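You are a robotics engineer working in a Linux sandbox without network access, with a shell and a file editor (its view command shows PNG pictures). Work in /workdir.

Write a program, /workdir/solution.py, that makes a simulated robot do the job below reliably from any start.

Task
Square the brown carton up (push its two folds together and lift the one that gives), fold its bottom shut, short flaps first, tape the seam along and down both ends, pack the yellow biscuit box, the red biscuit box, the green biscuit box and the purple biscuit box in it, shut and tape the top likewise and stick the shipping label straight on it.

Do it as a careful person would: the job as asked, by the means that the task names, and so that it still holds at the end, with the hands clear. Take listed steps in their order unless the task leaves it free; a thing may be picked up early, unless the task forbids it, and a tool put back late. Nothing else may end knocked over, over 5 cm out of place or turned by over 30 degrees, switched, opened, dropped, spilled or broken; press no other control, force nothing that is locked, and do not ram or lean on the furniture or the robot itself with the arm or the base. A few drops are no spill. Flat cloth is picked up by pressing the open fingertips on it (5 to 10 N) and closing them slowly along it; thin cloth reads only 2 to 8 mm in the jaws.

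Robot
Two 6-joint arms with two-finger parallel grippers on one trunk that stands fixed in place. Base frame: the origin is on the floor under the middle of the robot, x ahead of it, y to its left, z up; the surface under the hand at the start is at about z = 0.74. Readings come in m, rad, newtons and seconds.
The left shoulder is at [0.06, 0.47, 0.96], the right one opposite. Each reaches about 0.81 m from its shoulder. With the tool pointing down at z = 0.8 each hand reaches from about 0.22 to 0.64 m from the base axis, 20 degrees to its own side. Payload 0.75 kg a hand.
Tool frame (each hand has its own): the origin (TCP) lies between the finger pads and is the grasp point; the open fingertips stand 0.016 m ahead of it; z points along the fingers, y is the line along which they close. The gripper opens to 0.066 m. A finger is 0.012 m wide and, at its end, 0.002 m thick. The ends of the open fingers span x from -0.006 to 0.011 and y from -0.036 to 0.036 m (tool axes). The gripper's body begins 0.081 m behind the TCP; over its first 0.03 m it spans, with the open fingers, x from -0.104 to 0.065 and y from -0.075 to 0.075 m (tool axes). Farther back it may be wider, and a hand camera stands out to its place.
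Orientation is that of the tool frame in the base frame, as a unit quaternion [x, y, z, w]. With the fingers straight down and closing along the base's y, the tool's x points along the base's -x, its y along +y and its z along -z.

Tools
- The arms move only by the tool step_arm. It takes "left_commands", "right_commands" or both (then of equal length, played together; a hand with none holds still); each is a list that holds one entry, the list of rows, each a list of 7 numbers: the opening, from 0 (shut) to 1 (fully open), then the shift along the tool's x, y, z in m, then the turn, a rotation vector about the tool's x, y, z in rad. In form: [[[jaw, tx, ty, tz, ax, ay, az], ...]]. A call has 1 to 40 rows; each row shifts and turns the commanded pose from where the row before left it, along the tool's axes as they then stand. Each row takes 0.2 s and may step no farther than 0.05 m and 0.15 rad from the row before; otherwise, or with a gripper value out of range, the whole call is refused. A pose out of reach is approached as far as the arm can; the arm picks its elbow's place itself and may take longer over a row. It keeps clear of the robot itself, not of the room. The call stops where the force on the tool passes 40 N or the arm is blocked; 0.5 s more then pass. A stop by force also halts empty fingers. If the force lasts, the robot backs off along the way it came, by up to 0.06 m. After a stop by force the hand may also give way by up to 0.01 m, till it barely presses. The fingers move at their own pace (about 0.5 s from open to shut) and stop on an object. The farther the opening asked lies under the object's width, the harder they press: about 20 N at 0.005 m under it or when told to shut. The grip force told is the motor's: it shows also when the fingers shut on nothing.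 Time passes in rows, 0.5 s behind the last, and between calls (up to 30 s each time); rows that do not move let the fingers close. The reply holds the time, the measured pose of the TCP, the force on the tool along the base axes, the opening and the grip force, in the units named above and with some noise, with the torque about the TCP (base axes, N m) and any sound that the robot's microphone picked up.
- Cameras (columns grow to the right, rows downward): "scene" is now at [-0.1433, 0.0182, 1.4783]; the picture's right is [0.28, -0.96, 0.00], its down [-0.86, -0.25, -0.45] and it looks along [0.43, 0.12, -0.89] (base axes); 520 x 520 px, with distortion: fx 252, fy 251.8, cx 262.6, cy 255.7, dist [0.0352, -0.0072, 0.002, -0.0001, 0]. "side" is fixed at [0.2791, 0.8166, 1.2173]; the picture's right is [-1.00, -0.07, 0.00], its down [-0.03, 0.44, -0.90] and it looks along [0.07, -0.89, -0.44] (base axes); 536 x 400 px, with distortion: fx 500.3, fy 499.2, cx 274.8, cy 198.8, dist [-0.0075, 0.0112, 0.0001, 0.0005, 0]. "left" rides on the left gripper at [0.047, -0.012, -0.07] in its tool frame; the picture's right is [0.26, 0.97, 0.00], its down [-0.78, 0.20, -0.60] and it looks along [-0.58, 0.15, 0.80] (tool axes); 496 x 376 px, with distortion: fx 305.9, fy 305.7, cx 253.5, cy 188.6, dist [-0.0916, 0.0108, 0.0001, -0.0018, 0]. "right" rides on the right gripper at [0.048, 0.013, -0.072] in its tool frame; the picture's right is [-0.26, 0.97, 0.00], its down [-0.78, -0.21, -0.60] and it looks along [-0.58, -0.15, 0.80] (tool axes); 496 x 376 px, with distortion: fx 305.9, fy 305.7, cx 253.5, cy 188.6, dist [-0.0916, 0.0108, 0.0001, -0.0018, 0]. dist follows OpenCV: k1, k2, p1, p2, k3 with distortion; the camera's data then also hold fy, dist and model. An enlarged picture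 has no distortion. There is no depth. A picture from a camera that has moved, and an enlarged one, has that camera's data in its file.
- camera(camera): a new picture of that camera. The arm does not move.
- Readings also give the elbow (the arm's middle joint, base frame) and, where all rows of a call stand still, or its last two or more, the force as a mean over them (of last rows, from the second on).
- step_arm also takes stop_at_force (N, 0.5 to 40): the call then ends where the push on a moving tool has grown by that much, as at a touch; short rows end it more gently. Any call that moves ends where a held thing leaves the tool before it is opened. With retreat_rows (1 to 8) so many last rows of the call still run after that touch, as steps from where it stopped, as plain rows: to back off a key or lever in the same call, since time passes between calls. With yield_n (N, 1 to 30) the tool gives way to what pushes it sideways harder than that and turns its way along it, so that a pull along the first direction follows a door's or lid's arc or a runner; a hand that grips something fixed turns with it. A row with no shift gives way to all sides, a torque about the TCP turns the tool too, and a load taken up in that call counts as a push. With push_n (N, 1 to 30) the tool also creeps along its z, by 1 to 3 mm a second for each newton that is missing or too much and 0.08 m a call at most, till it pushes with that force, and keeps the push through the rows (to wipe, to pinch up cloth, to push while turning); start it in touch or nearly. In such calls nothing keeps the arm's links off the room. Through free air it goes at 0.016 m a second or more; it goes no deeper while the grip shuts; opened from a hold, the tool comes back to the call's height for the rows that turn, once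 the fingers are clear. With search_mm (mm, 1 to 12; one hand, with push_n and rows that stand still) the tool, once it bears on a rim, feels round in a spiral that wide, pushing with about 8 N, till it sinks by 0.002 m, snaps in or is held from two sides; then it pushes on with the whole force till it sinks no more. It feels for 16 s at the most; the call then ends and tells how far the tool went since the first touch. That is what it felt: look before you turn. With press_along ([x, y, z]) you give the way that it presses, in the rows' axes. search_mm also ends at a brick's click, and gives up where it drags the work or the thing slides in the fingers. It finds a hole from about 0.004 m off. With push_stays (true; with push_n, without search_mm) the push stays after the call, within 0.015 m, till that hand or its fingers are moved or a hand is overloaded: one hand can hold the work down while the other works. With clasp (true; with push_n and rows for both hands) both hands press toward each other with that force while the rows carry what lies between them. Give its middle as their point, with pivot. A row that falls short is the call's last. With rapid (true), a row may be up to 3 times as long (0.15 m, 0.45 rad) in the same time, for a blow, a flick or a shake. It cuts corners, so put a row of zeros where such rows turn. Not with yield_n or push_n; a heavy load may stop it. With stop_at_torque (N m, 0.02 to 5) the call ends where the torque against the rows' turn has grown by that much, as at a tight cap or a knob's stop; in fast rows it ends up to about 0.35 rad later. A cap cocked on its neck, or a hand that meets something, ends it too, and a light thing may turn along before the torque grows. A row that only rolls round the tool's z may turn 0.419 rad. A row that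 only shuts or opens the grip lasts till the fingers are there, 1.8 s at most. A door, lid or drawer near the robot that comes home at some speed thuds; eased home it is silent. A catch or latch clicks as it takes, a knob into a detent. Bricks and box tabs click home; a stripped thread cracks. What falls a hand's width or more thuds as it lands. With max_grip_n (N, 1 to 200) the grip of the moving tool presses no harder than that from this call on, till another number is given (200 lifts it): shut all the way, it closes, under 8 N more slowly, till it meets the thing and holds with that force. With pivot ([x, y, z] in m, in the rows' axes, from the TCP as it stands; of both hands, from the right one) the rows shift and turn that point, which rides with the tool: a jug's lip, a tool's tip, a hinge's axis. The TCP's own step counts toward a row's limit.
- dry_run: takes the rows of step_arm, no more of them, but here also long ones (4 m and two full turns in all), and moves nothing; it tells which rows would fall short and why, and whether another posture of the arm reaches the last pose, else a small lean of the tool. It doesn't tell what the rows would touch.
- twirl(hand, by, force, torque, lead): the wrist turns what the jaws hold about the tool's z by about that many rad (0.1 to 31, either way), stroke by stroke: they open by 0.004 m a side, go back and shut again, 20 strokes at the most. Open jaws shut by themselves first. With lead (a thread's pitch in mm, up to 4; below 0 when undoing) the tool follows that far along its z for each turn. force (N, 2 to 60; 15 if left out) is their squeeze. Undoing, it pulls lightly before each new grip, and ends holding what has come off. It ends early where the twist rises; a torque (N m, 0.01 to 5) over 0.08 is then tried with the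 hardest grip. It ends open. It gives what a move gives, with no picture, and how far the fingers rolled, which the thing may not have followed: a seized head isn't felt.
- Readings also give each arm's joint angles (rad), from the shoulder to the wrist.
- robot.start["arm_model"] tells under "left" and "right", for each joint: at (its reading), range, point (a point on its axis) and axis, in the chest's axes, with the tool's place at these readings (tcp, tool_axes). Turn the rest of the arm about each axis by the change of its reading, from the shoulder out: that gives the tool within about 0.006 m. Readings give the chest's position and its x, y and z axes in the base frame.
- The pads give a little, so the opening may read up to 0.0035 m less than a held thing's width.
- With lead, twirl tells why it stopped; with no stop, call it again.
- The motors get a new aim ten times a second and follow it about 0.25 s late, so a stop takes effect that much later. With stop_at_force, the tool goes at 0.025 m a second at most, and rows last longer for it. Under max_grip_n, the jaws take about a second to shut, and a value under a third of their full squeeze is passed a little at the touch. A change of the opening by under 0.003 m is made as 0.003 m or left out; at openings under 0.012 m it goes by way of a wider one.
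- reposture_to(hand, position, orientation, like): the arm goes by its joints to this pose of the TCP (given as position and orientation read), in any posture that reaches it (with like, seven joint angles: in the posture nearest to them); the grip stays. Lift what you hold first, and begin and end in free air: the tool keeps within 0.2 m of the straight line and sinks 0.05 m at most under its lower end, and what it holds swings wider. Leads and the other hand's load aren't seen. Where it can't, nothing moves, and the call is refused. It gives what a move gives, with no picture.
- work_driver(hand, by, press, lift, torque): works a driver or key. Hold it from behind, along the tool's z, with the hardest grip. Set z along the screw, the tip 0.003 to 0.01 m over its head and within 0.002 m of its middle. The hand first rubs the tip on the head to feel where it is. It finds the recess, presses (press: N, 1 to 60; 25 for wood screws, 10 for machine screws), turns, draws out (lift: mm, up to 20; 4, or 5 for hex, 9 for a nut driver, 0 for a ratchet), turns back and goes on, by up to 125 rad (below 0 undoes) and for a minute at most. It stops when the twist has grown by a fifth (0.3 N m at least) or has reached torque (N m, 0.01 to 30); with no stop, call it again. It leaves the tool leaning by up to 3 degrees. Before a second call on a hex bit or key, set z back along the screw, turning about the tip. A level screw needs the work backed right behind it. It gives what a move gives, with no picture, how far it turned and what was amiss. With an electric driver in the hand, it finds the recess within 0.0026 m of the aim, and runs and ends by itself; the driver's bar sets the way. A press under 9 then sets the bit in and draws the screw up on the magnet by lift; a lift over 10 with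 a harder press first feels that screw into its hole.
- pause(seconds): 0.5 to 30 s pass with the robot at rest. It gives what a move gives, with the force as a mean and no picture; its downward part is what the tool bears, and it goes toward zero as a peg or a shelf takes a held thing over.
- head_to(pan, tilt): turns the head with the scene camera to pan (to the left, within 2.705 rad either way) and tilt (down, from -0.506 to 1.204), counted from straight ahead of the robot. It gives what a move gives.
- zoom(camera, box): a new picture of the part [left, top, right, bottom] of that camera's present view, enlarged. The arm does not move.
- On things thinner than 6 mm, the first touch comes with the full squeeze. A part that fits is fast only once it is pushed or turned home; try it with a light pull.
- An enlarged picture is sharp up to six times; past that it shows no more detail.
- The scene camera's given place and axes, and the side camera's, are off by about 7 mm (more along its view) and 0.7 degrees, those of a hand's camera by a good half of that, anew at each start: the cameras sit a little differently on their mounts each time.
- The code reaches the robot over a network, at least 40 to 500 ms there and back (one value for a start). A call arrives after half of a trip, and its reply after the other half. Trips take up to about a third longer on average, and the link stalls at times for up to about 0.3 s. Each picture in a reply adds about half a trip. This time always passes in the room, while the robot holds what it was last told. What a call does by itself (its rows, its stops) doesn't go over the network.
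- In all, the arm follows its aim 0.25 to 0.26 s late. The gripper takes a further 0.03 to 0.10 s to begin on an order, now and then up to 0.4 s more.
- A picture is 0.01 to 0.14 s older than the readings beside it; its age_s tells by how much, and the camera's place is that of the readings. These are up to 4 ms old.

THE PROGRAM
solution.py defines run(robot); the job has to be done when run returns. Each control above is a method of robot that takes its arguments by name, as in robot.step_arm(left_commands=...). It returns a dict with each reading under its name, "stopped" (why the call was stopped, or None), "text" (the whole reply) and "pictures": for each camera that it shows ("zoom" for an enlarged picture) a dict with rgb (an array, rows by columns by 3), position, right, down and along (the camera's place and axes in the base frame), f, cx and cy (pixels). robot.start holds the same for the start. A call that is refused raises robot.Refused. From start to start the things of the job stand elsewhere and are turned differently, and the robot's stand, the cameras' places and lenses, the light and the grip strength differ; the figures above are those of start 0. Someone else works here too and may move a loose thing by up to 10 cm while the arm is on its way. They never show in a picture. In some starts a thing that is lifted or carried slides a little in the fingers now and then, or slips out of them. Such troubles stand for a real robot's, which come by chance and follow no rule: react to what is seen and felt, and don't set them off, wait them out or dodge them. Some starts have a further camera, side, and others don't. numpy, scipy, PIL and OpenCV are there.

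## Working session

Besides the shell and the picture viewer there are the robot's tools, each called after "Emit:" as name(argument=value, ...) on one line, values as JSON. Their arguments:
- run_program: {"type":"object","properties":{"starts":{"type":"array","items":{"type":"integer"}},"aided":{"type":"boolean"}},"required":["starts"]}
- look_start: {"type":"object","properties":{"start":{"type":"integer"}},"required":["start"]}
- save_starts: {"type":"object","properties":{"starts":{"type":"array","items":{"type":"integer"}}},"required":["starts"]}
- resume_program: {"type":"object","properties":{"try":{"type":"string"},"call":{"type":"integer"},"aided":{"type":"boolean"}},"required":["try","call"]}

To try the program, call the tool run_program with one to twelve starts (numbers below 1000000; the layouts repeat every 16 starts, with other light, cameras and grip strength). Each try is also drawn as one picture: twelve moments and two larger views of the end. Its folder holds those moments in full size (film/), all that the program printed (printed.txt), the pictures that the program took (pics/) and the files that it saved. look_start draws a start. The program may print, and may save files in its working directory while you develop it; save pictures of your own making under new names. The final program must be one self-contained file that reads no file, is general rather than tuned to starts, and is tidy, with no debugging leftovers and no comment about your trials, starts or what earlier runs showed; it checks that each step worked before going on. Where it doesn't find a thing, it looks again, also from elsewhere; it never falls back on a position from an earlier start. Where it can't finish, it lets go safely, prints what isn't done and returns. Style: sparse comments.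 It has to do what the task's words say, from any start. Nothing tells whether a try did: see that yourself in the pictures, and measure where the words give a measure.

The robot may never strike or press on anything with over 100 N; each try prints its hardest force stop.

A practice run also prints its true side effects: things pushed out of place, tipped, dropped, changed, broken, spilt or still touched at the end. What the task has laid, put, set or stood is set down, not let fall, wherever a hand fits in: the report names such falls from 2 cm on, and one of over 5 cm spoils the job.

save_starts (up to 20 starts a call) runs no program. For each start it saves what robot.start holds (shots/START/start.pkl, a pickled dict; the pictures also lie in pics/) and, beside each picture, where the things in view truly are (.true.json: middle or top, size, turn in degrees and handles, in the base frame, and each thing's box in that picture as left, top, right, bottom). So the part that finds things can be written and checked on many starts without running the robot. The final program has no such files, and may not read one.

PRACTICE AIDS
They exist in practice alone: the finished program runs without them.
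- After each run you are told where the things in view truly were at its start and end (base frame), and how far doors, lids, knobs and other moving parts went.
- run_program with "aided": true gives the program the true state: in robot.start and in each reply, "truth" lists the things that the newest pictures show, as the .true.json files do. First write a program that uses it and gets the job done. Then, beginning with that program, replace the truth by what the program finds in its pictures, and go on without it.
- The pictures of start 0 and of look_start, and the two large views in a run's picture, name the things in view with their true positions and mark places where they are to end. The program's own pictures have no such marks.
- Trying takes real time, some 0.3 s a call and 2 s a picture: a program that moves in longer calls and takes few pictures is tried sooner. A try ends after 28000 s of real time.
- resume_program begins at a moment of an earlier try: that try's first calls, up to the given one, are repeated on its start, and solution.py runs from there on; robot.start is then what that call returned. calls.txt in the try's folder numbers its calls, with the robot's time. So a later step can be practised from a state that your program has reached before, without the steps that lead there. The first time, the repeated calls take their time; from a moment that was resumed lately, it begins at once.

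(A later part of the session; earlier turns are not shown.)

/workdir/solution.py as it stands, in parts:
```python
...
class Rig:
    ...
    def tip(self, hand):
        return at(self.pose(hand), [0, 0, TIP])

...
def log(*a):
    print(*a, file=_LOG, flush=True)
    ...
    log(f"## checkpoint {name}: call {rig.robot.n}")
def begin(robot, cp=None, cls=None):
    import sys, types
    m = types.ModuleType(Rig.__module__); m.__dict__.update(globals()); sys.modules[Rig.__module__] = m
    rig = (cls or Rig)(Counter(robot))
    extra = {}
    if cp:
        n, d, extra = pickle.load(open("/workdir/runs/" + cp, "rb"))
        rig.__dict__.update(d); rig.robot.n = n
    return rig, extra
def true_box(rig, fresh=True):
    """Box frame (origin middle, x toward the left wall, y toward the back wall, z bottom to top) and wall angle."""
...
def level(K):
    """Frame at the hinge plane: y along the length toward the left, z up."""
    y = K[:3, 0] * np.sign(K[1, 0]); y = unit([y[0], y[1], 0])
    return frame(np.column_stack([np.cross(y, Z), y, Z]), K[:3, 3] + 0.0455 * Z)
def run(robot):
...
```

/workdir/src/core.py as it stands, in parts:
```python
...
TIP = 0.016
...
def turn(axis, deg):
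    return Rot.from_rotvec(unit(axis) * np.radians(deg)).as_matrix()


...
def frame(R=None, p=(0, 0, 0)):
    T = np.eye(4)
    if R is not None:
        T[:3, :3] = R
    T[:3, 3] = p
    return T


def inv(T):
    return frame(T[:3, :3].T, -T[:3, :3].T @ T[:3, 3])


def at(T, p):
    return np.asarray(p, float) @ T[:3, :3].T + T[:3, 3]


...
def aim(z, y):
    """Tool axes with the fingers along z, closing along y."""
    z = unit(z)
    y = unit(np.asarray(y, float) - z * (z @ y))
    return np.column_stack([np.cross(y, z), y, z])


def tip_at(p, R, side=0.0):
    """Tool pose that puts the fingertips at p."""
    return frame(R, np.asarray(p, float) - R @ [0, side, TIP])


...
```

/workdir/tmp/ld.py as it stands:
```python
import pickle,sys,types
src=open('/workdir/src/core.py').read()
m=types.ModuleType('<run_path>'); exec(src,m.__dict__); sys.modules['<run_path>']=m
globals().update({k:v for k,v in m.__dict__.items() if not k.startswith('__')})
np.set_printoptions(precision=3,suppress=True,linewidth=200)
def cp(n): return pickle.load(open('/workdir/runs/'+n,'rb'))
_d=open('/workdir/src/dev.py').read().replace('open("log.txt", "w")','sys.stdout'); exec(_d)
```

View /workdir/tmp/m.png

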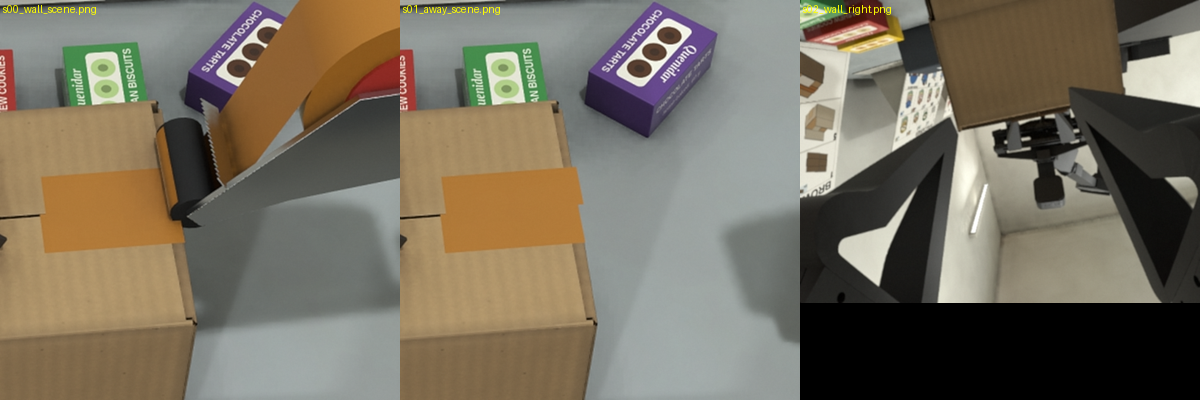

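```bash
cd /workdir
for r in 016 017 018; do echo "=== $r"; python3 - <<E
s=open('runs/${r}_start3/solution.py').read()
i=s.rfind('def begin'); j=s.index('\n    return rig, extra',i)+22
print(s[j:])
E
done; cut -c1-200 runs/016_start3/log.txt | head -40
```

```text
=== 016

def short(rig, tag):
    t = truth(rig); c = t.get("brown carton", {})
    log(tag, *[rig.tip(h) for h in HANDS], rig.force("left"), rig.force("right"), c.get("centre"), c.get("yaw"), c.get("tilt"), "wall", [t[k]["now"] for k in ("right wall", "left wall") if k in t][:1], {k[0]+k.split()[1][0]: v["now"] for k, v in t.items() if k.endswith("flap") and abs(v["now"]) > 1})
def wall(rig):
    t = truth(rig)
    return [t[k]["now"] for k in ("right wall", "left wall") if k in t][0]
def run(robot):
    rig, _ = begin(robot)
    rig.reply = rig.robot.head_to(pan=-0.08, tilt=0.95)
    rig.reply = rig.robot.camera(camera="scene")
    RL = aim([0, -0.25, -1], [0, 1, 0]); RR = aim([0, 0.25, -1], [0, 1, 0])
    L = lambda x, y, z: tip_at([x, y, z], RL, 0.033)
    R = lambda x, y, z: tip_at([x, y, z], RR, -0.033)
    tl = lambda: at(rig.pose("left"), [0, 0.033, TIP]); tr = lambda: at(rig.pose("right"), [0, -0.033, TIP])
    for hl, hr in ((0.003, 0.0077), (0.002, 0.009), (0.003, 0.0065), (0.001, 0.0105)):
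        x, y = truth(rig)["brown carton"]["centre"][:2]
        a, c = y + 0.1, y - 0.234
        rig.place(L(x, a + 0.012, 0.77), R(x, c - 0.012, 0.77), jaw={"left": 1.0, "right": 1.0})
        rig.move(L(x, a + 0.012, 0.738), R(x, c - 0.012, 0.738), speed=0.04, rest=1)
        zl, zr = tl()[2], tr()[2]; log("table", tl(), tr(), rig.force("left"), rig.force("right"))
        rig.place(L(x, a + 0.01, zl + hl), R(x, c - 0.01, zr + hr), speed=0.03, within=0.0007)
        for d, up in ((-0.001, 0), (0.004, 0), (0.007, 0.008), (0.01, 0.02), (0.018, 0.025), (0.026, 0.03), (0.032, 0.035)):
            s = rig.move(L(x, a - d, zl + hl + max(0, d) * 0.2), R(x, c + d, zr + hr + up), speed=0.03, rest=1)
            log(hl, hr, d, tl() - [0, 0, zl], tr() - [0, 0, zr], rig.force("left"), rig.force("right"), wall(rig), truth(rig)["brown carton"]["centre"], s)
            if s or wall(rig) > 4: break
        if wall(rig) > 4: break
        rig.move(L(x, a - 0.004, zl + hl), R(x, c + 0.004, zr + hr), speed=0.05)
        rig.move(L(x, a + 0.012, zl + hl), R(x, c - 0.012, zr + hr), speed=0.05)
    snap(rig, "end", w=0.25)
    mark(rig, "end", x=x, y=y)

=== 017

def short(rig, tag):
    t = truth(rig); c = t.get("brown carton", {})
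    log(tag, *[rig.tip(h) for h in HANDS], rig.force("left"), rig.force("right"), c.get("centre"), c.get("yaw"), c.get("tilt"), "wall", [t[k]["now"] for k in ("right wall", "left wall") if k in t][:1], {k[0]+k.split()[1][0]: v["now"] for k, v in t.items() if k.endswith("flap") and abs(v["now"]) > 1})
def wall(rig):
    t = truth(rig)
    return [t[k]["now"] for k in ("right wall", "left wall") if k in t][0]
def run(robot):
    rig, e = begin(robot, "016_start3/cp_end.pkl")
    x = 0.334; ya = 0.0985; zl = 0.7392
    RR = aim([0, 0.25, -1], [0, 1, 0])
    R = lambda x, y, z: tip_at([x, y, z], RR, -0.033)
    tr = lambda: at(rig.pose("right"), [0, -0.033, TIP])
    def arc(th):
        return R(x - 0.003, ya - 0.2 - 0.134 * np.cos(np.radians(th)) + 0.012, 0.744 + 0.134 * np.sin(np.radians(th)))
    def RL(lean): return aim([0, -np.tan(np.radians(lean)), -1], [0, 1, 0])
    rig.move(tip_at([x - 0.002, ya - 0.01, zl + 0.002], RL(30), 0.033), arc(20), speed=0.03, rest=1); short(rig, "20")
    for j in (0.75, 0.5, 0.25, 0.0):
        rig.move(tip_at([x - 0.002, ya - 0.006, zl + 0.001], RL(44), 0.033 * j), jaw={"left": j}, rest=1); short(rig, f"j{j}")
    for th in (30, 45, 60, 75, 85, 95):
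        rig.move(right=arc(th), speed=0.05, rest=1); short(rig, th)
    snap(rig, "open", w=0.25)
    mark(rig, "open", x=x, ya=ya)
    for th in (85, 75, 60, 45, 30):
        rig.move(right=shifted(arc(th), [0, -0.02, 0.0]), speed=0.05, rest=1); short(rig, th)
    rig.reply = rig.robot.pause(seconds=3); short(rig, "wait")
    snap(rig, "rel", w=0.25)

=== 018

def short(rig, tag):
    t = truth(rig); c = t.get("brown carton", {})
    log(tag, *[rig.tip(h) for h in HANDS], rig.force("left"), rig.force("right"), c.get("centre"), c.get("yaw"), c.get("tilt"), "wall", [t[k]["now"] for k in ("right wall", "left wall") if k in t][:1], {k[0]+k.split()[1][0]: v["now"] for k, v in t.items() if k.endswith("flap") and abs(v["now"]) > 1})
def wall(rig):
    t = truth(rig)
    return [t[k]["now"] for k in ("right wall", "left wall") if k in t][0]
def run(robot):
    rig, e = begin(robot, "017_start3/cp_open.pkl")
    RR = aim([0, 0.25, -1], [0, 1, 0])
    R = lambda x, y, z: tip_at([x, y, z], RR, -0.033)
    x = 0.335; ya = 0.087
    def arc(th, dz=0):
        return R(x, ya - 0.2 - 0.134 * np.cos(np.radians(th)) + 0.004, 0.742 + 0.134 * np.sin(np.radians(th)) + dz)
    rig.move(right=arc(88), speed=0.05, rest=1); short(rig, "88")
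    rig.move(left=shifted(rig.goal("left"), [-0.02, 0.02, 0.03]), speed=0.05, rest=1); short(rig, "left off")
    rig.move(left=[shifted(rig.goal("left"), [0, 0.0, 0.08]), shifted(rig.goal("left"), [0, 0.15, 0.2])], speed=0.15, rest=1); short(rig, "left away")
    for th in (95, 102, 110, 120, 130):
        rig.move(right=arc(th), speed=0.05, rest=1); short(rig, th)
    snap(rig, "over", w=0.25)
    mark(rig, "over")
    rig.move(right=shifted(rig.goal("right"), [0, -0.01, 0.06]), speed=0.05, rest=1); short(rig, "rel")
    for i in range(3):
        rig.reply = rig.robot.pause(seconds=4); short(rig, "wait")
    snap(rig, "rel", w=0.25)
    mark(rig, "rel")

table [0.3305 0.1142 0.7386] [ 0.3306 -0.2435  0.7408] [ 0.4 -0.8  5.9] [-1.7 -1.2 11.3]
0.003 0.0077 -0.001 [0.3295 0.104  0.0021] [ 0.3293 -0.2342  0.0073] [-4.2  7.5  2.4] [-3.6 -4.6  3.1] 2.0 [0.33, 0.001, 0.742] None
0.003 0.0077 0.004 [0.33   0.1014 0.0013] [ 0.3301 -0.2315  0.0071] [-5.6  9.7  3.2] [-5.6 -6.5  2.5] 2.0 [0.33, -0.001, 0.742] None
0.003 0.0077 0.007 [0.3308 0.1008 0.0014] [ 0.3304 -0.2318  0.0134] [-5.4 10.   2.5] [-0.2 -4.6 -6.5] 2.0 [0.33, -0.001, 0.743] None
0.003 0.0077 0.01 [0.331  0.1005 0.0013] [ 0.3308 -0.2319  0.0239] [-5.4 12.8  4.1] [ 1.  -5.3 -6. ] 2.0 [0.33, -0.001, 0.747] None
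0.003 0.0077 0.018 [0.3328 0.1003 0.0011] [ 0.3328 -0.2318  0.0271] [-7.  19.4  5. ] [  0.  -11.2  -5.9] 2.0 [0.332, -0.002, 0.747] None
0.003 0.0077 0.026 [0.3353 0.0989 0.001 ] [ 0.3352 -0.2324  0.0303] [-9.8 24.9  7.7] [ -1.1 -17.5  -5. ] 5.4 [0.334, -0.003, 0.746] None
## checkpoint end: call 19
```

```bash
cd /workdir; for r in 024 033 036; do echo "=== $r"; python3 - <<E
s=open('runs/${r}_start3/solution.py').read()
k=max(s.rfind('log(tag, *[rig.tip(h)'), s.rfind('K[:3, 3] + 0.0455 * Z)'))
print(s[s.index('\n',k):] if k>0 else s[-3000:])
E
done; cut -c1-170 runs/017_start3/log.txt | grep carton | head -30;  cut -c1-170 runs/018_start3/log.txt | grep carton | head -30
```

```text
=== 024

def pinch(K, back=0.0, pitch=42.0, side=0.02):
    a = np.radians(pitch)
    R = aim([0, -np.sin(a), np.cos(a)], X)
    R = R if R[1, 0] < 0 else R @ turn(Z, 180)
    return [K @ tip_at(np.array([s * 0.1015, side, -0.090]) - back * R[:, 2], R) for s in (1, -1)]
def run(robot):
    rig, e = begin(robot, "018_start3/cp_rel.pkl")
    K, th = true_box(rig); short(rig, "0")
    G = frame(np.column_stack([Y, X, -Z]), [0.31, -0.03, 0.8535])
    up = lambda K, z: frame(K[:3, :3], [*K[:2, 3], z])
    way = [up(K, 0.83)] + [blend(up(K, 0.86), up(G, 0.885), s) for s in np.linspace(0, 0.5, 5)]
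    way = [up(K, 0.83)] + [up(blend(K, G, s), 0.74 + 0.012 + 0.1135 * np.sin(s * np.pi / 2) + 0.07 * np.cos(s * np.pi / 2) + 0.02 * np.sin(s * np.pi)) for s in np.linspace(0, 1, 12)]
    rig.move(right=shifted(rig.goal("right"), [0, -0.05, 0.08]), jaw={"left": 0.6, "right": 0.6})
    for i, h in enumerate(HANDS):
        path = [shifted(pinch(K, 0.06)[i], 0.07 * Z), pinch(K, 0.05)[i], pinch(K)[i]] + [pinch(k)[i] for k in way]
        log(best_posture(h, path)); rig.enter(h, path); log(rig.joints(h))
    rig.place(*pinch(K, 0.05), within=0.002); short(rig, "near")
    rig.move(*pinch(K), speed=0.06, rest=1); short(rig, "in")
    rig.move(jaw={"left": 0, "right": 0}, rest=2); state(rig, "grip"); true_box(rig); short(rig, "grip")
    snap(rig, "grip", P=(0.31, -0.03, 0.85))
    P = [pinch(k) for k in way]
    rig.move([p[0] for p in P[:7]], [p[1] for p in P[:7]], speed=0.1, rest=1); K, th = true_box(rig); short(rig, "half")
    snap(rig, "half", P=(0.31, -0.03, 0.85))
    rig.move([p[0] for p in P[7:]], [p[1] for p in P[7:]], speed=0.1, rest=1); true_box(rig); short(rig, "turned")
    rig.move(*pinch(G), speed=0.04, rest=1); short(rig, "down")
    mark(rig, "held")
    rig.move(jaw={"left": 0.6, "right": 0.6}, rest=2)
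    K, th = true_box(rig); short(rig, "free")
    snap(rig, "free", P=(0.31, -0.03, 0.85))
    mark(rig, "stood", K=K)

=== 033

def run(robot):
    try:
        go(robot)
    except Failed as e:
        import traceback; log("FAILED", e, [f.lineno for f in traceback.extract_tb(e.__traceback__)], traceback.extract_tb(e.__traceback__)[1].line)
def go(robot):
    rig, e = begin(robot, "026_start3/cp_short.pkl")
    K, th = true_box(rig); short(rig, "0")
    C = level(K)
    def look(tag): true_box(rig); short(rig, tag)
    def sf(s, a, r=0.05):
        return C @ tip_at([0, s * (0.1015 - r * np.sin(np.radians(a))), -0.0035 + r * np.cos(np.radians(a))], aim([0, -s * 0.22, -1], Y))
    def arc(*A): rig.move([sf(1, a) for a in A], [sf(-1, a) for a in A], speed=0.1, rest=1)
    arc(55, 80, 100, 120, 140, 146); look("over")
    rig.robot.pause(seconds=30); rig.robot.pause(seconds=20)
    arc(120, 100, 80, 55); look("rel"); C = level(true_box(rig)[0])
    def lf(s, x, z):
        return C @ tip_at([s * x, -s * 0.004, z], aim([-0.25 * s + 0.15, -s * 0.8, -1], Y))
    rig.move(shifted(rig.goal("left"), [0, 0.02, 0.08]), shifted(rig.goal("right"), [0, -0.02, 0.08]))
    rig.move(lf(1, 0.095, 0.09), lf(-1, 0.095, 0.09))
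    rig.move(lf(1, 0.09, 0.048), lf(-1, 0.09, 0.048))
    mark(rig, "ready", C=C)
    for x, z in ((0.06, 0.048), (0.045, 0.046), (0.03, 0.042), (0.018, 0.036), (0.016, 0.02), (0.018, 0.0)):
        rig.move(lf(1, x, z), lf(-1, x, z), speed=0.05, rest=1); look(x)
        if z == 0.036 and min(truth(rig)[k + " bottom flap"]["now"] for k in ("front", "back")) < 25: return snap(rig, "long", P=(0.31, -0.03, 0.87))
    snap(rig, "long", P=(0.31, -0.03, 0.87))
    mark(rig, "held", C=C)
    rig.move([lf(1, 0.03, 0.04), lf(1, 0.05, 0.07)], [lf(-1, 0.03, 0.04), lf(-1, 0.05, 0.07)], speed=0.1)
    rig.move(shifted(rig.goal("left"), [0, 0.12, 0.05]), shifted(rig.goal("right"), [0, -0.12, 0.05]), rest=1); look("rel")
    snap(rig, "longrel", P=(0.31, -0.03, 0.87))
    mark(rig, "long")

=== 036

def run(robot):
    try:
        go(robot)
    except Failed as e:
        import traceback; log("FAILED", e, [f.lineno for f in traceback.extract_tb(e.__traceback__)], traceback.extract_tb(e.__traceback__)[1].line)
def lpinch(C, s, a, back=0.0, r=0.045):
    """Hand s (1 left) on long flap s (1 back) at angle a."""
    R = aim([0, -s * np.cos(0.55), -np.sin(0.55)], X)
    R = R if R[2, 0] < 0 else R @ turn(Z, 180)
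    return C @ frame(turn(Y, -s * a), [s * 0.067, 0, 0]) @ tip_at(np.array([s * 0.0015, s * 0.072, r]) - back * R[:, 2], R)
def go(robot):
    rig, e = begin(robot, "033_start3/cp_ready.pkl")
    C = e["C"]
    def look(tag): true_box(rig); short(rig, tag)
    rig.move(shifted(rig.goal("left"), [0.01, 0.04, 0.06]), shifted(rig.goal("right"), [-0.01, -0.04, 0.06]))
    rig.move(jaw={"left": 0.6, "right": 0.6})
    for h, s in zip(HANDS, (1, -1)):
        rig.enter(h, [lpinch(C, s, 0, 0.07), lpinch(C, s, 0), lpinch(C, s, 35), lpinch(C, s, 70)]); log(rig.joints(h))
    rig.move(lpinch(C, 1, 0), lpinch(C, -1, 0), speed=0.08, rest=1)
    rig.move(jaw={"left": 0, "right": 0}, rest=2); look("pinched")
    mark(rig, "pinched", C=C)
    for A in ((10, 20), (30,), (40,), (50, 60), (68,)):
        rig.move([lpinch(C, 1, a, r=0.043) for a in A], [lpinch(C, -1, a, r=0.043) for a in A], spin=0.4, rest=1); look(f"{A[-1]} o={rig.opening('left')} {rig.opening('right')}")
    snap(rig, "long", P=(0.31, -0.03, 0.87))
    rig.move(jaw={"left": 0.1, "right": 0.1}, rest=1)
    rig.move(lpinch(C, 1, 55, 0.06), lpinch(C, -1, 55, 0.06), speed=0.06, rest=1); look("out")
    snap(rig, "out", P=(0.31, -0.03, 0.87))
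    mark(rig, "out", C=C)
```

```bash
cd /workdir; cat > src/room.py <<'E'


def grid(lo, hi, step=0.012):
    axes = [np.linspace(a, b, 2 + int((b - a) / step)) for a, b in zip(lo, hi)]
    P = np.stack(np.meshgrid(*axes), -1).reshape(-1, 3)
    return P[(np.isclose(P, lo) | np.isclose(P, hi)).sum(1) >= 1]


def finger_corners(s):
    """Cross-section of the +y finger, shut, at s behind its tip."""
    t = min(s, 0.065)
    return [(x, y, TIP - s) for x in (-0.003 - 0.34 * t, 0.01 + 0.29 * t) for y in (0.087 * t, 0.0015 + 0.36 * t)]


FINGER = np.array([p for s in np.arange(0, 0.091, 0.009) for p in finger_corners(s)])
BODY = np.vstack([grid(*b) for b in (((-0.018, -0.075, -0.101), (0.018, 0.075, -0.076)),
                                     ((0.035, -0.027, -0.097), (0.063, 0.027, -0.072)),
                                     ((-0.112, -0.025, -0.134), (-0.03, 0.025, -0.091)),
                                     ((-0.035, -0.03, -0.23), (0.035, 0.03, -0.101)))])


def hand_points(T, jaw, fingers=True):
    side = FINGER + [0, 0.033 * jaw, 0]
    return at(T, np.vstack([BODY, side, side * [1, -1, 1]]) if fingers else BODY)


class Block:
    """A box-shaped obstacle: its middle as a frame, and its size."""

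    def __init__(self, T, size):
        self.T, self.half = T, np.array(size) / 2

    def gap(self, P):
        d = np.abs(at(inv(self.T), P)) - self.half
        return float((np.linalg.norm(np.maximum(d, 0), axis=1) + np.minimum(d.max(1), 0)).min())

    def points(self):
        return at(self.T, grid(-self.half, self.half))


DECK = Block(frame(None, [-0.13, 0, 0.787]), [0.6, 1.3, 0.092])


def gap(P, blocks):
    return min((b.gap(P) for b in blocks), default=1.0)
E
cat > tmp/p1.py <<'E'
exec(open('tmp/ld.py').read()); exec(open('src/room.py').read())
walls=[Block(frame(None,[s*0.0685,0,0.0795]),[0.003,0.206,0.159]) for s in (1,-1)]+[Block(frame(None,[0,s*0.1015,0.078]),[0.14,0.003,0.156]) for s in (1,-1)]
print("closing along length; tip z 0.006+0.033-depth")
for ztip in (0.029,0.04,0.06):
  for tilt in (-10,0,5,10,15,20,25,30,35):
    best=[]
    for y,roll in ((0,0),(0.03,0),(0.03,8),(0.05,14),(0.06,20)):
        r=max((gap(hand_points(tip_at([x,y,ztip],turn(X,roll)@turn(Y,-tilt)@aim(-Z,Y)),0.88),walls),x) for x in np.arange(-0.05,0.051,0.004))
        best.append(f"y{y} r{roll}: {r[0]*1000:4.0f} @{r[1]*1000:3.0f}")
    print(ztip,tilt,*best,sep=' | ')
E
python3 tmp/p1.py
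```

```text
closing along length; tip z 0.006+0.033-depth
0.029 | -10 | y0 r0:    0 @ 50 | y0.03 r0:    0 @ 50 | y0.03 r8:    0 @ 50 | y0.05 r14:   -1 @ 50 | y0.06 r20:    0 @ 50
0.029 | 0 | y0 r0:    4 @ 10 | y0.03 r0:    2 @ 22 | y0.03 r8:    4 @ 10 | y0.05 r14:   -1 @ 42 | y0.06 r20:    1 @ 30
0.029 | 5 | y0 r0:    3 @ 30 | y0.03 r0:    2 @ 30 | y0.03 r8:    2 @ 30 | y0.05 r14:   -1 @-50 | y0.06 r20:    0 @ 34
0.029 | 10 | y0 r0:    3 @ 18 | y0.03 r0:    2 @ 42 | y0.03 r8:    3 @ 18 | y0.05 r14:   -1 @-50 | y0.06 r20:   -1 @ 42
0.029 | 15 | y0 r0:    3 @ 26 | y0.03 r0:    2 @ 26 | y0.03 r8:    2 @ 30 | y0.05 r14:   -1 @-42 | y0.06 r20:   -0 @-42
0.029 | 20 | y0 r0:    4 @ 38 | y0.03 r0:    2 @ 50 | y0.03 r8:    2 @ 38 | y0.05 r14:   -1 @-50 | y0.06 r20:   -0 @-38
0.029 | 25 | y0 r0:    3 @ 50 | y0.03 r0:    2 @ 50 | y0.03 r8:    3 @ 50 | y0.05 r14:   -1 @-38 | y0.06 r20:   -1 @-38
0.029 | 30 | y0 r0:    4 @ 50 | y0.03 r0:    2 @ 50 | y0.03 r8:    1 @ 46 | y0.05 r14:   -0 @-42 | y0.06 r20:   -0 @-42
0.029 | 35 | y0 r0:    0 @ 50 | y0.03 r0:    0 @ 50 | y0.03 r8:   -0 @ 46 | y0.05 r14:   -0 @-34 | y0.06 r20:   -0 @-34
0.04 | -10 | y0 r0:    2 @-10 | y0.03 r0:    2 @-10 | y0.03 r8:    2 @-10 | y0.05 r14:   -1 @ 50 | y0.06 r20:    0 @ 50
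0.04 | 0 | y0 r0:    4 @ 10 | y0.03 r0:    2 @ 22 | y0.03 r8:    4 @ 10 | y0.05 r14:   -1 @ 42 | y0.06 r20:    1 @ 30
0.04 | 5 | y0 r0:    4 @ 30 | y0.03 r0:    2 @ 30 | y0.03 r8:    3 @ 30 | y0.05 r14:   -1 @-50 | y0.06 r20:    0 @ 34
0.04 | 10 | y0 r0:    3 @ 18 | y0.03 r0:    2 @ 50 | y0.03 r8:    3 @ 18 | y0.05 r14:   -1 @-50 | y0.06 r20:   -1 @ 42
0.04 | 15 | y0 r0:    4 @ 50 | y0.03 r0:    2 @ 50 | y0.03 r8:    4 @ 50 | y0.05 r14:   -1 @-42 | y0.06 r20:    0 @-42
0.04 | 20 | y0 r0:    6 @ 38 | y0.03 r0:    2 @ 50 | y0.03 r8:    4 @ 38 | y0.05 r14:   -1 @-50 | y0.06 r20:   -0 @-38
0.04 | 25 | y0 r0:    8 @ 46 | y0.03 r0:    2 @ 50 | y0.03 r8:    6 @ 46 | y0.05 r14:   -1 @-38 | y0.06 r20:   -1 @-38
0.04 | 30 | y0 r0:    6 @ 50 | y0.03 r0:    2 @ 50 | y0.03 r8:    5 @ 50 | y0.05 r14:   -0 @-42 | y0.06 r20:   -0 @-42
0.04 | 35 | y0 r0:    1 @-34 | y0.03 r0:    1 @-34 | y0.03 r8:    1 @ 50 | y0.05 r14:   -0 @-34 | y0.06 r20:   -0 @-34
0.06 | -10 | y0 r0:    4 @ 14 | y0.03 r0:    2 @ 14 | y0.03 r8:    4 @ 14 | y0.05 r14:    3 @  2 | y0.06 r20:    3 @  2
0.06 | 0 | y0 r0:    9 @ 10 | y0.03 r0:    2 @ 38 | y0.03 r8:    5 @ 10 | y0.05 r14:    4 @ 10 | y0.06 r20:    4 @ 10
0.06 | 5 | y0 r0:   13 @ 18 | y0.03 r0:    2 @ 46 | y0.03 r8:    9 @ 18 | y0.05 r14:    5 @ 18 | y0.06 r20:    4 @ 30
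0.06 | 10 | y0 r0:   16 @ 34 | y0.03 r0:    2 @ 50 | y0.03 r8:    8 @ 42 | y0.05 r14:    7 @ 26 | y0.06 r20:    3 @ 18
0.06 | 15 | y0 r0:   18 @ 42 | y0.03 r0:    2 @ 50 | y0.03 r8:    7 @ 50 | y0.05 r14:    4 @ 50 | y0.06 r20:    6 @ 30
0.06 | 20 | y0 r0:   15 @ 46 | y0.03 r0:    2 @ 50 | y0.03 r8:    7 @ 50 | y0.05 r14:    0 @ 50 | y0.06 r20:    5 @ 50
0.06 | 25 | y0 r0:   12 @ 50 | y0.03 r0:    2 @ 50 | y0.03 r8:    6 @ 50 | y0.05 r14:    1 @-50 | y0.06 r20:    2 @ 50
0.06 | 30 | y0 r0:    6 @ 50 | y0.03 r0:    2 @ 50 | y0.03 r8:    6 @ 50 | y0.05 r14:    1 @ 50 | y0.06 r20:    2 @ 50
0.06 | 35 | y0 r0:    1 @-34 | y0.03 r0:    1 @-34 | y0.03 r8:    1 @-34 | y0.05 r14:    1 @-34 | y0.06 r20:    1 @-34
```

```bash
cd /workdir; cat > tmp/p1.py <<'E'
exec(open('tmp/ld.py').read()); exec(open('src/room.py').read())
walls=[Block(frame(None,[s*0.267,0,0.0795-0.1]),[0.4,0.9,0.359]) for s in (1,-1)]+[Block(frame(None,[0,s*0.3,0.078-0.1]),[0.9,0.4,0.356]) for s in (1,-1)]
for ztip in (0.029,0.04,0.05,0.06):
  for tilt in (0,10,15,20,25,30):
    best=[]
    for y,roll in ((0,0),(0.03,8),(0.05,14)):
        r=max((gap(hand_points(tip_at([x,y,ztip],turn(X,roll)@turn(Y,-tilt)@aim(-Z,Y)),0.88),walls),x) for x in np.arange(-0.05,0.056,0.004))
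        best.append(f"y{y} r{roll}: {r[0]*1000:4.0f} @{r[1]*1000:3.0f}")
    print(ztip,tilt,*best,sep=' | ')
E
python3 tmp/p1.py
```

```text
0.029 | 0 | y0 r0:  -22 @-26 | y0.03 r8:  -22 @-26 | y0.05 r14:  -22 @-26
0.029 | 10 | y0 r0:   -9 @  6 | y0.03 r8:  -12 @ 10 | y0.05 r14:  -15 @  2
0.029 | 15 | y0 r0:   -4 @ 22 | y0.03 r8:   -8 @ 26 | y0.05 r14:  -11 @ 18
0.029 | 20 | y0 r0:   -1 @ 30 | y0.03 r8:   -4 @ 34 | y0.05 r14:   -6 @ 26
0.029 | 25 | y0 r0:    1 @ 42 | y0.03 r8:   -0 @ 42 | y0.05 r14:   -4 @ 34
0.029 | 30 | y0 r0:    4 @ 50 | y0.03 r8:   -0 @ 54 | y0.05 r14:   -6 @ 54
0.04 | 0 | y0 r0:  -12 @ 50 | y0.03 r8:  -17 @ 54 | y0.05 r14:  -21 @ 54
0.04 | 10 | y0 r0:   -0 @ 18 | y0.03 r8:   -4 @ 14 | y0.05 r14:   -8 @ 14
0.04 | 15 | y0 r0:    3 @ 26 | y0.03 r8:   -0 @ 30 | y0.05 r14:   -3 @ 22
0.04 | 20 | y0 r0:    6 @ 38 | y0.03 r8:    3 @ 38 | y0.05 r14:   -3 @ 42
0.04 | 25 | y0 r0:    8 @ 46 | y0.03 r8:    6 @ 46 | y0.05 r14:   -4 @ 54
0.04 | 30 | y0 r0:   10 @ 54 | y0.03 r8:    6 @ 54 | y0.05 r14:   -6 @ 54
0.05 | 0 | y0 r0:   -2 @ 42 | y0.03 r8:   -7 @ 46 | y0.05 r14:  -11 @ 50
0.05 | 10 | y0 r0:    8 @ 26 | y0.03 r8:    3 @ 18 | y0.05 r14:   -2 @ 22
0.05 | 15 | y0 r0:   11 @ 34 | y0.03 r8:    7 @ 30 | y0.05 r14:   -2 @ 54
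0.05 | 20 | y0 r0:   12 @ 46 | y0.03 r8:    7 @ 46 | y0.05 r14:   -3 @ 54
0.05 | 25 | y0 r0:   12 @ 50 | y0.03 r8:    6 @ 54 | y0.05 r14:   -4 @ 54
0.05 | 30 | y0 r0:   10 @ 54 | y0.03 r8:    6 @ 54 | y0.05 r14:   -6 @ 54
0.06 | 0 | y0 r0:    8 @ 30 | y0.03 r8:    3 @ 38 | y0.05 r14:   -1 @ 42
0.06 | 10 | y0 r0:   16 @ 34 | y0.03 r8:    8 @ 42 | y0.05 r14:    7 @ 26
0.06 | 15 | y0 r0:   18 @ 42 | y0.03 r8:    7 @ 50 | y0.05 r14:    4 @ 54
0.06 | 20 | y0 r0:   15 @ 46 | y0.03 r8:    7 @ 54 | y0.05 r14:    0 @ 54
0.06 | 25 | y0 r0:   12 @ 50 | y0.03 r8:    6 @ 54 | y0.05 r14:   -4 @ 54
0.06 | 30 | y0 r0:   10 @ 54 | y0.03 r8:    6 @ 54 | y0.05 r14:   -6 @ 54
```

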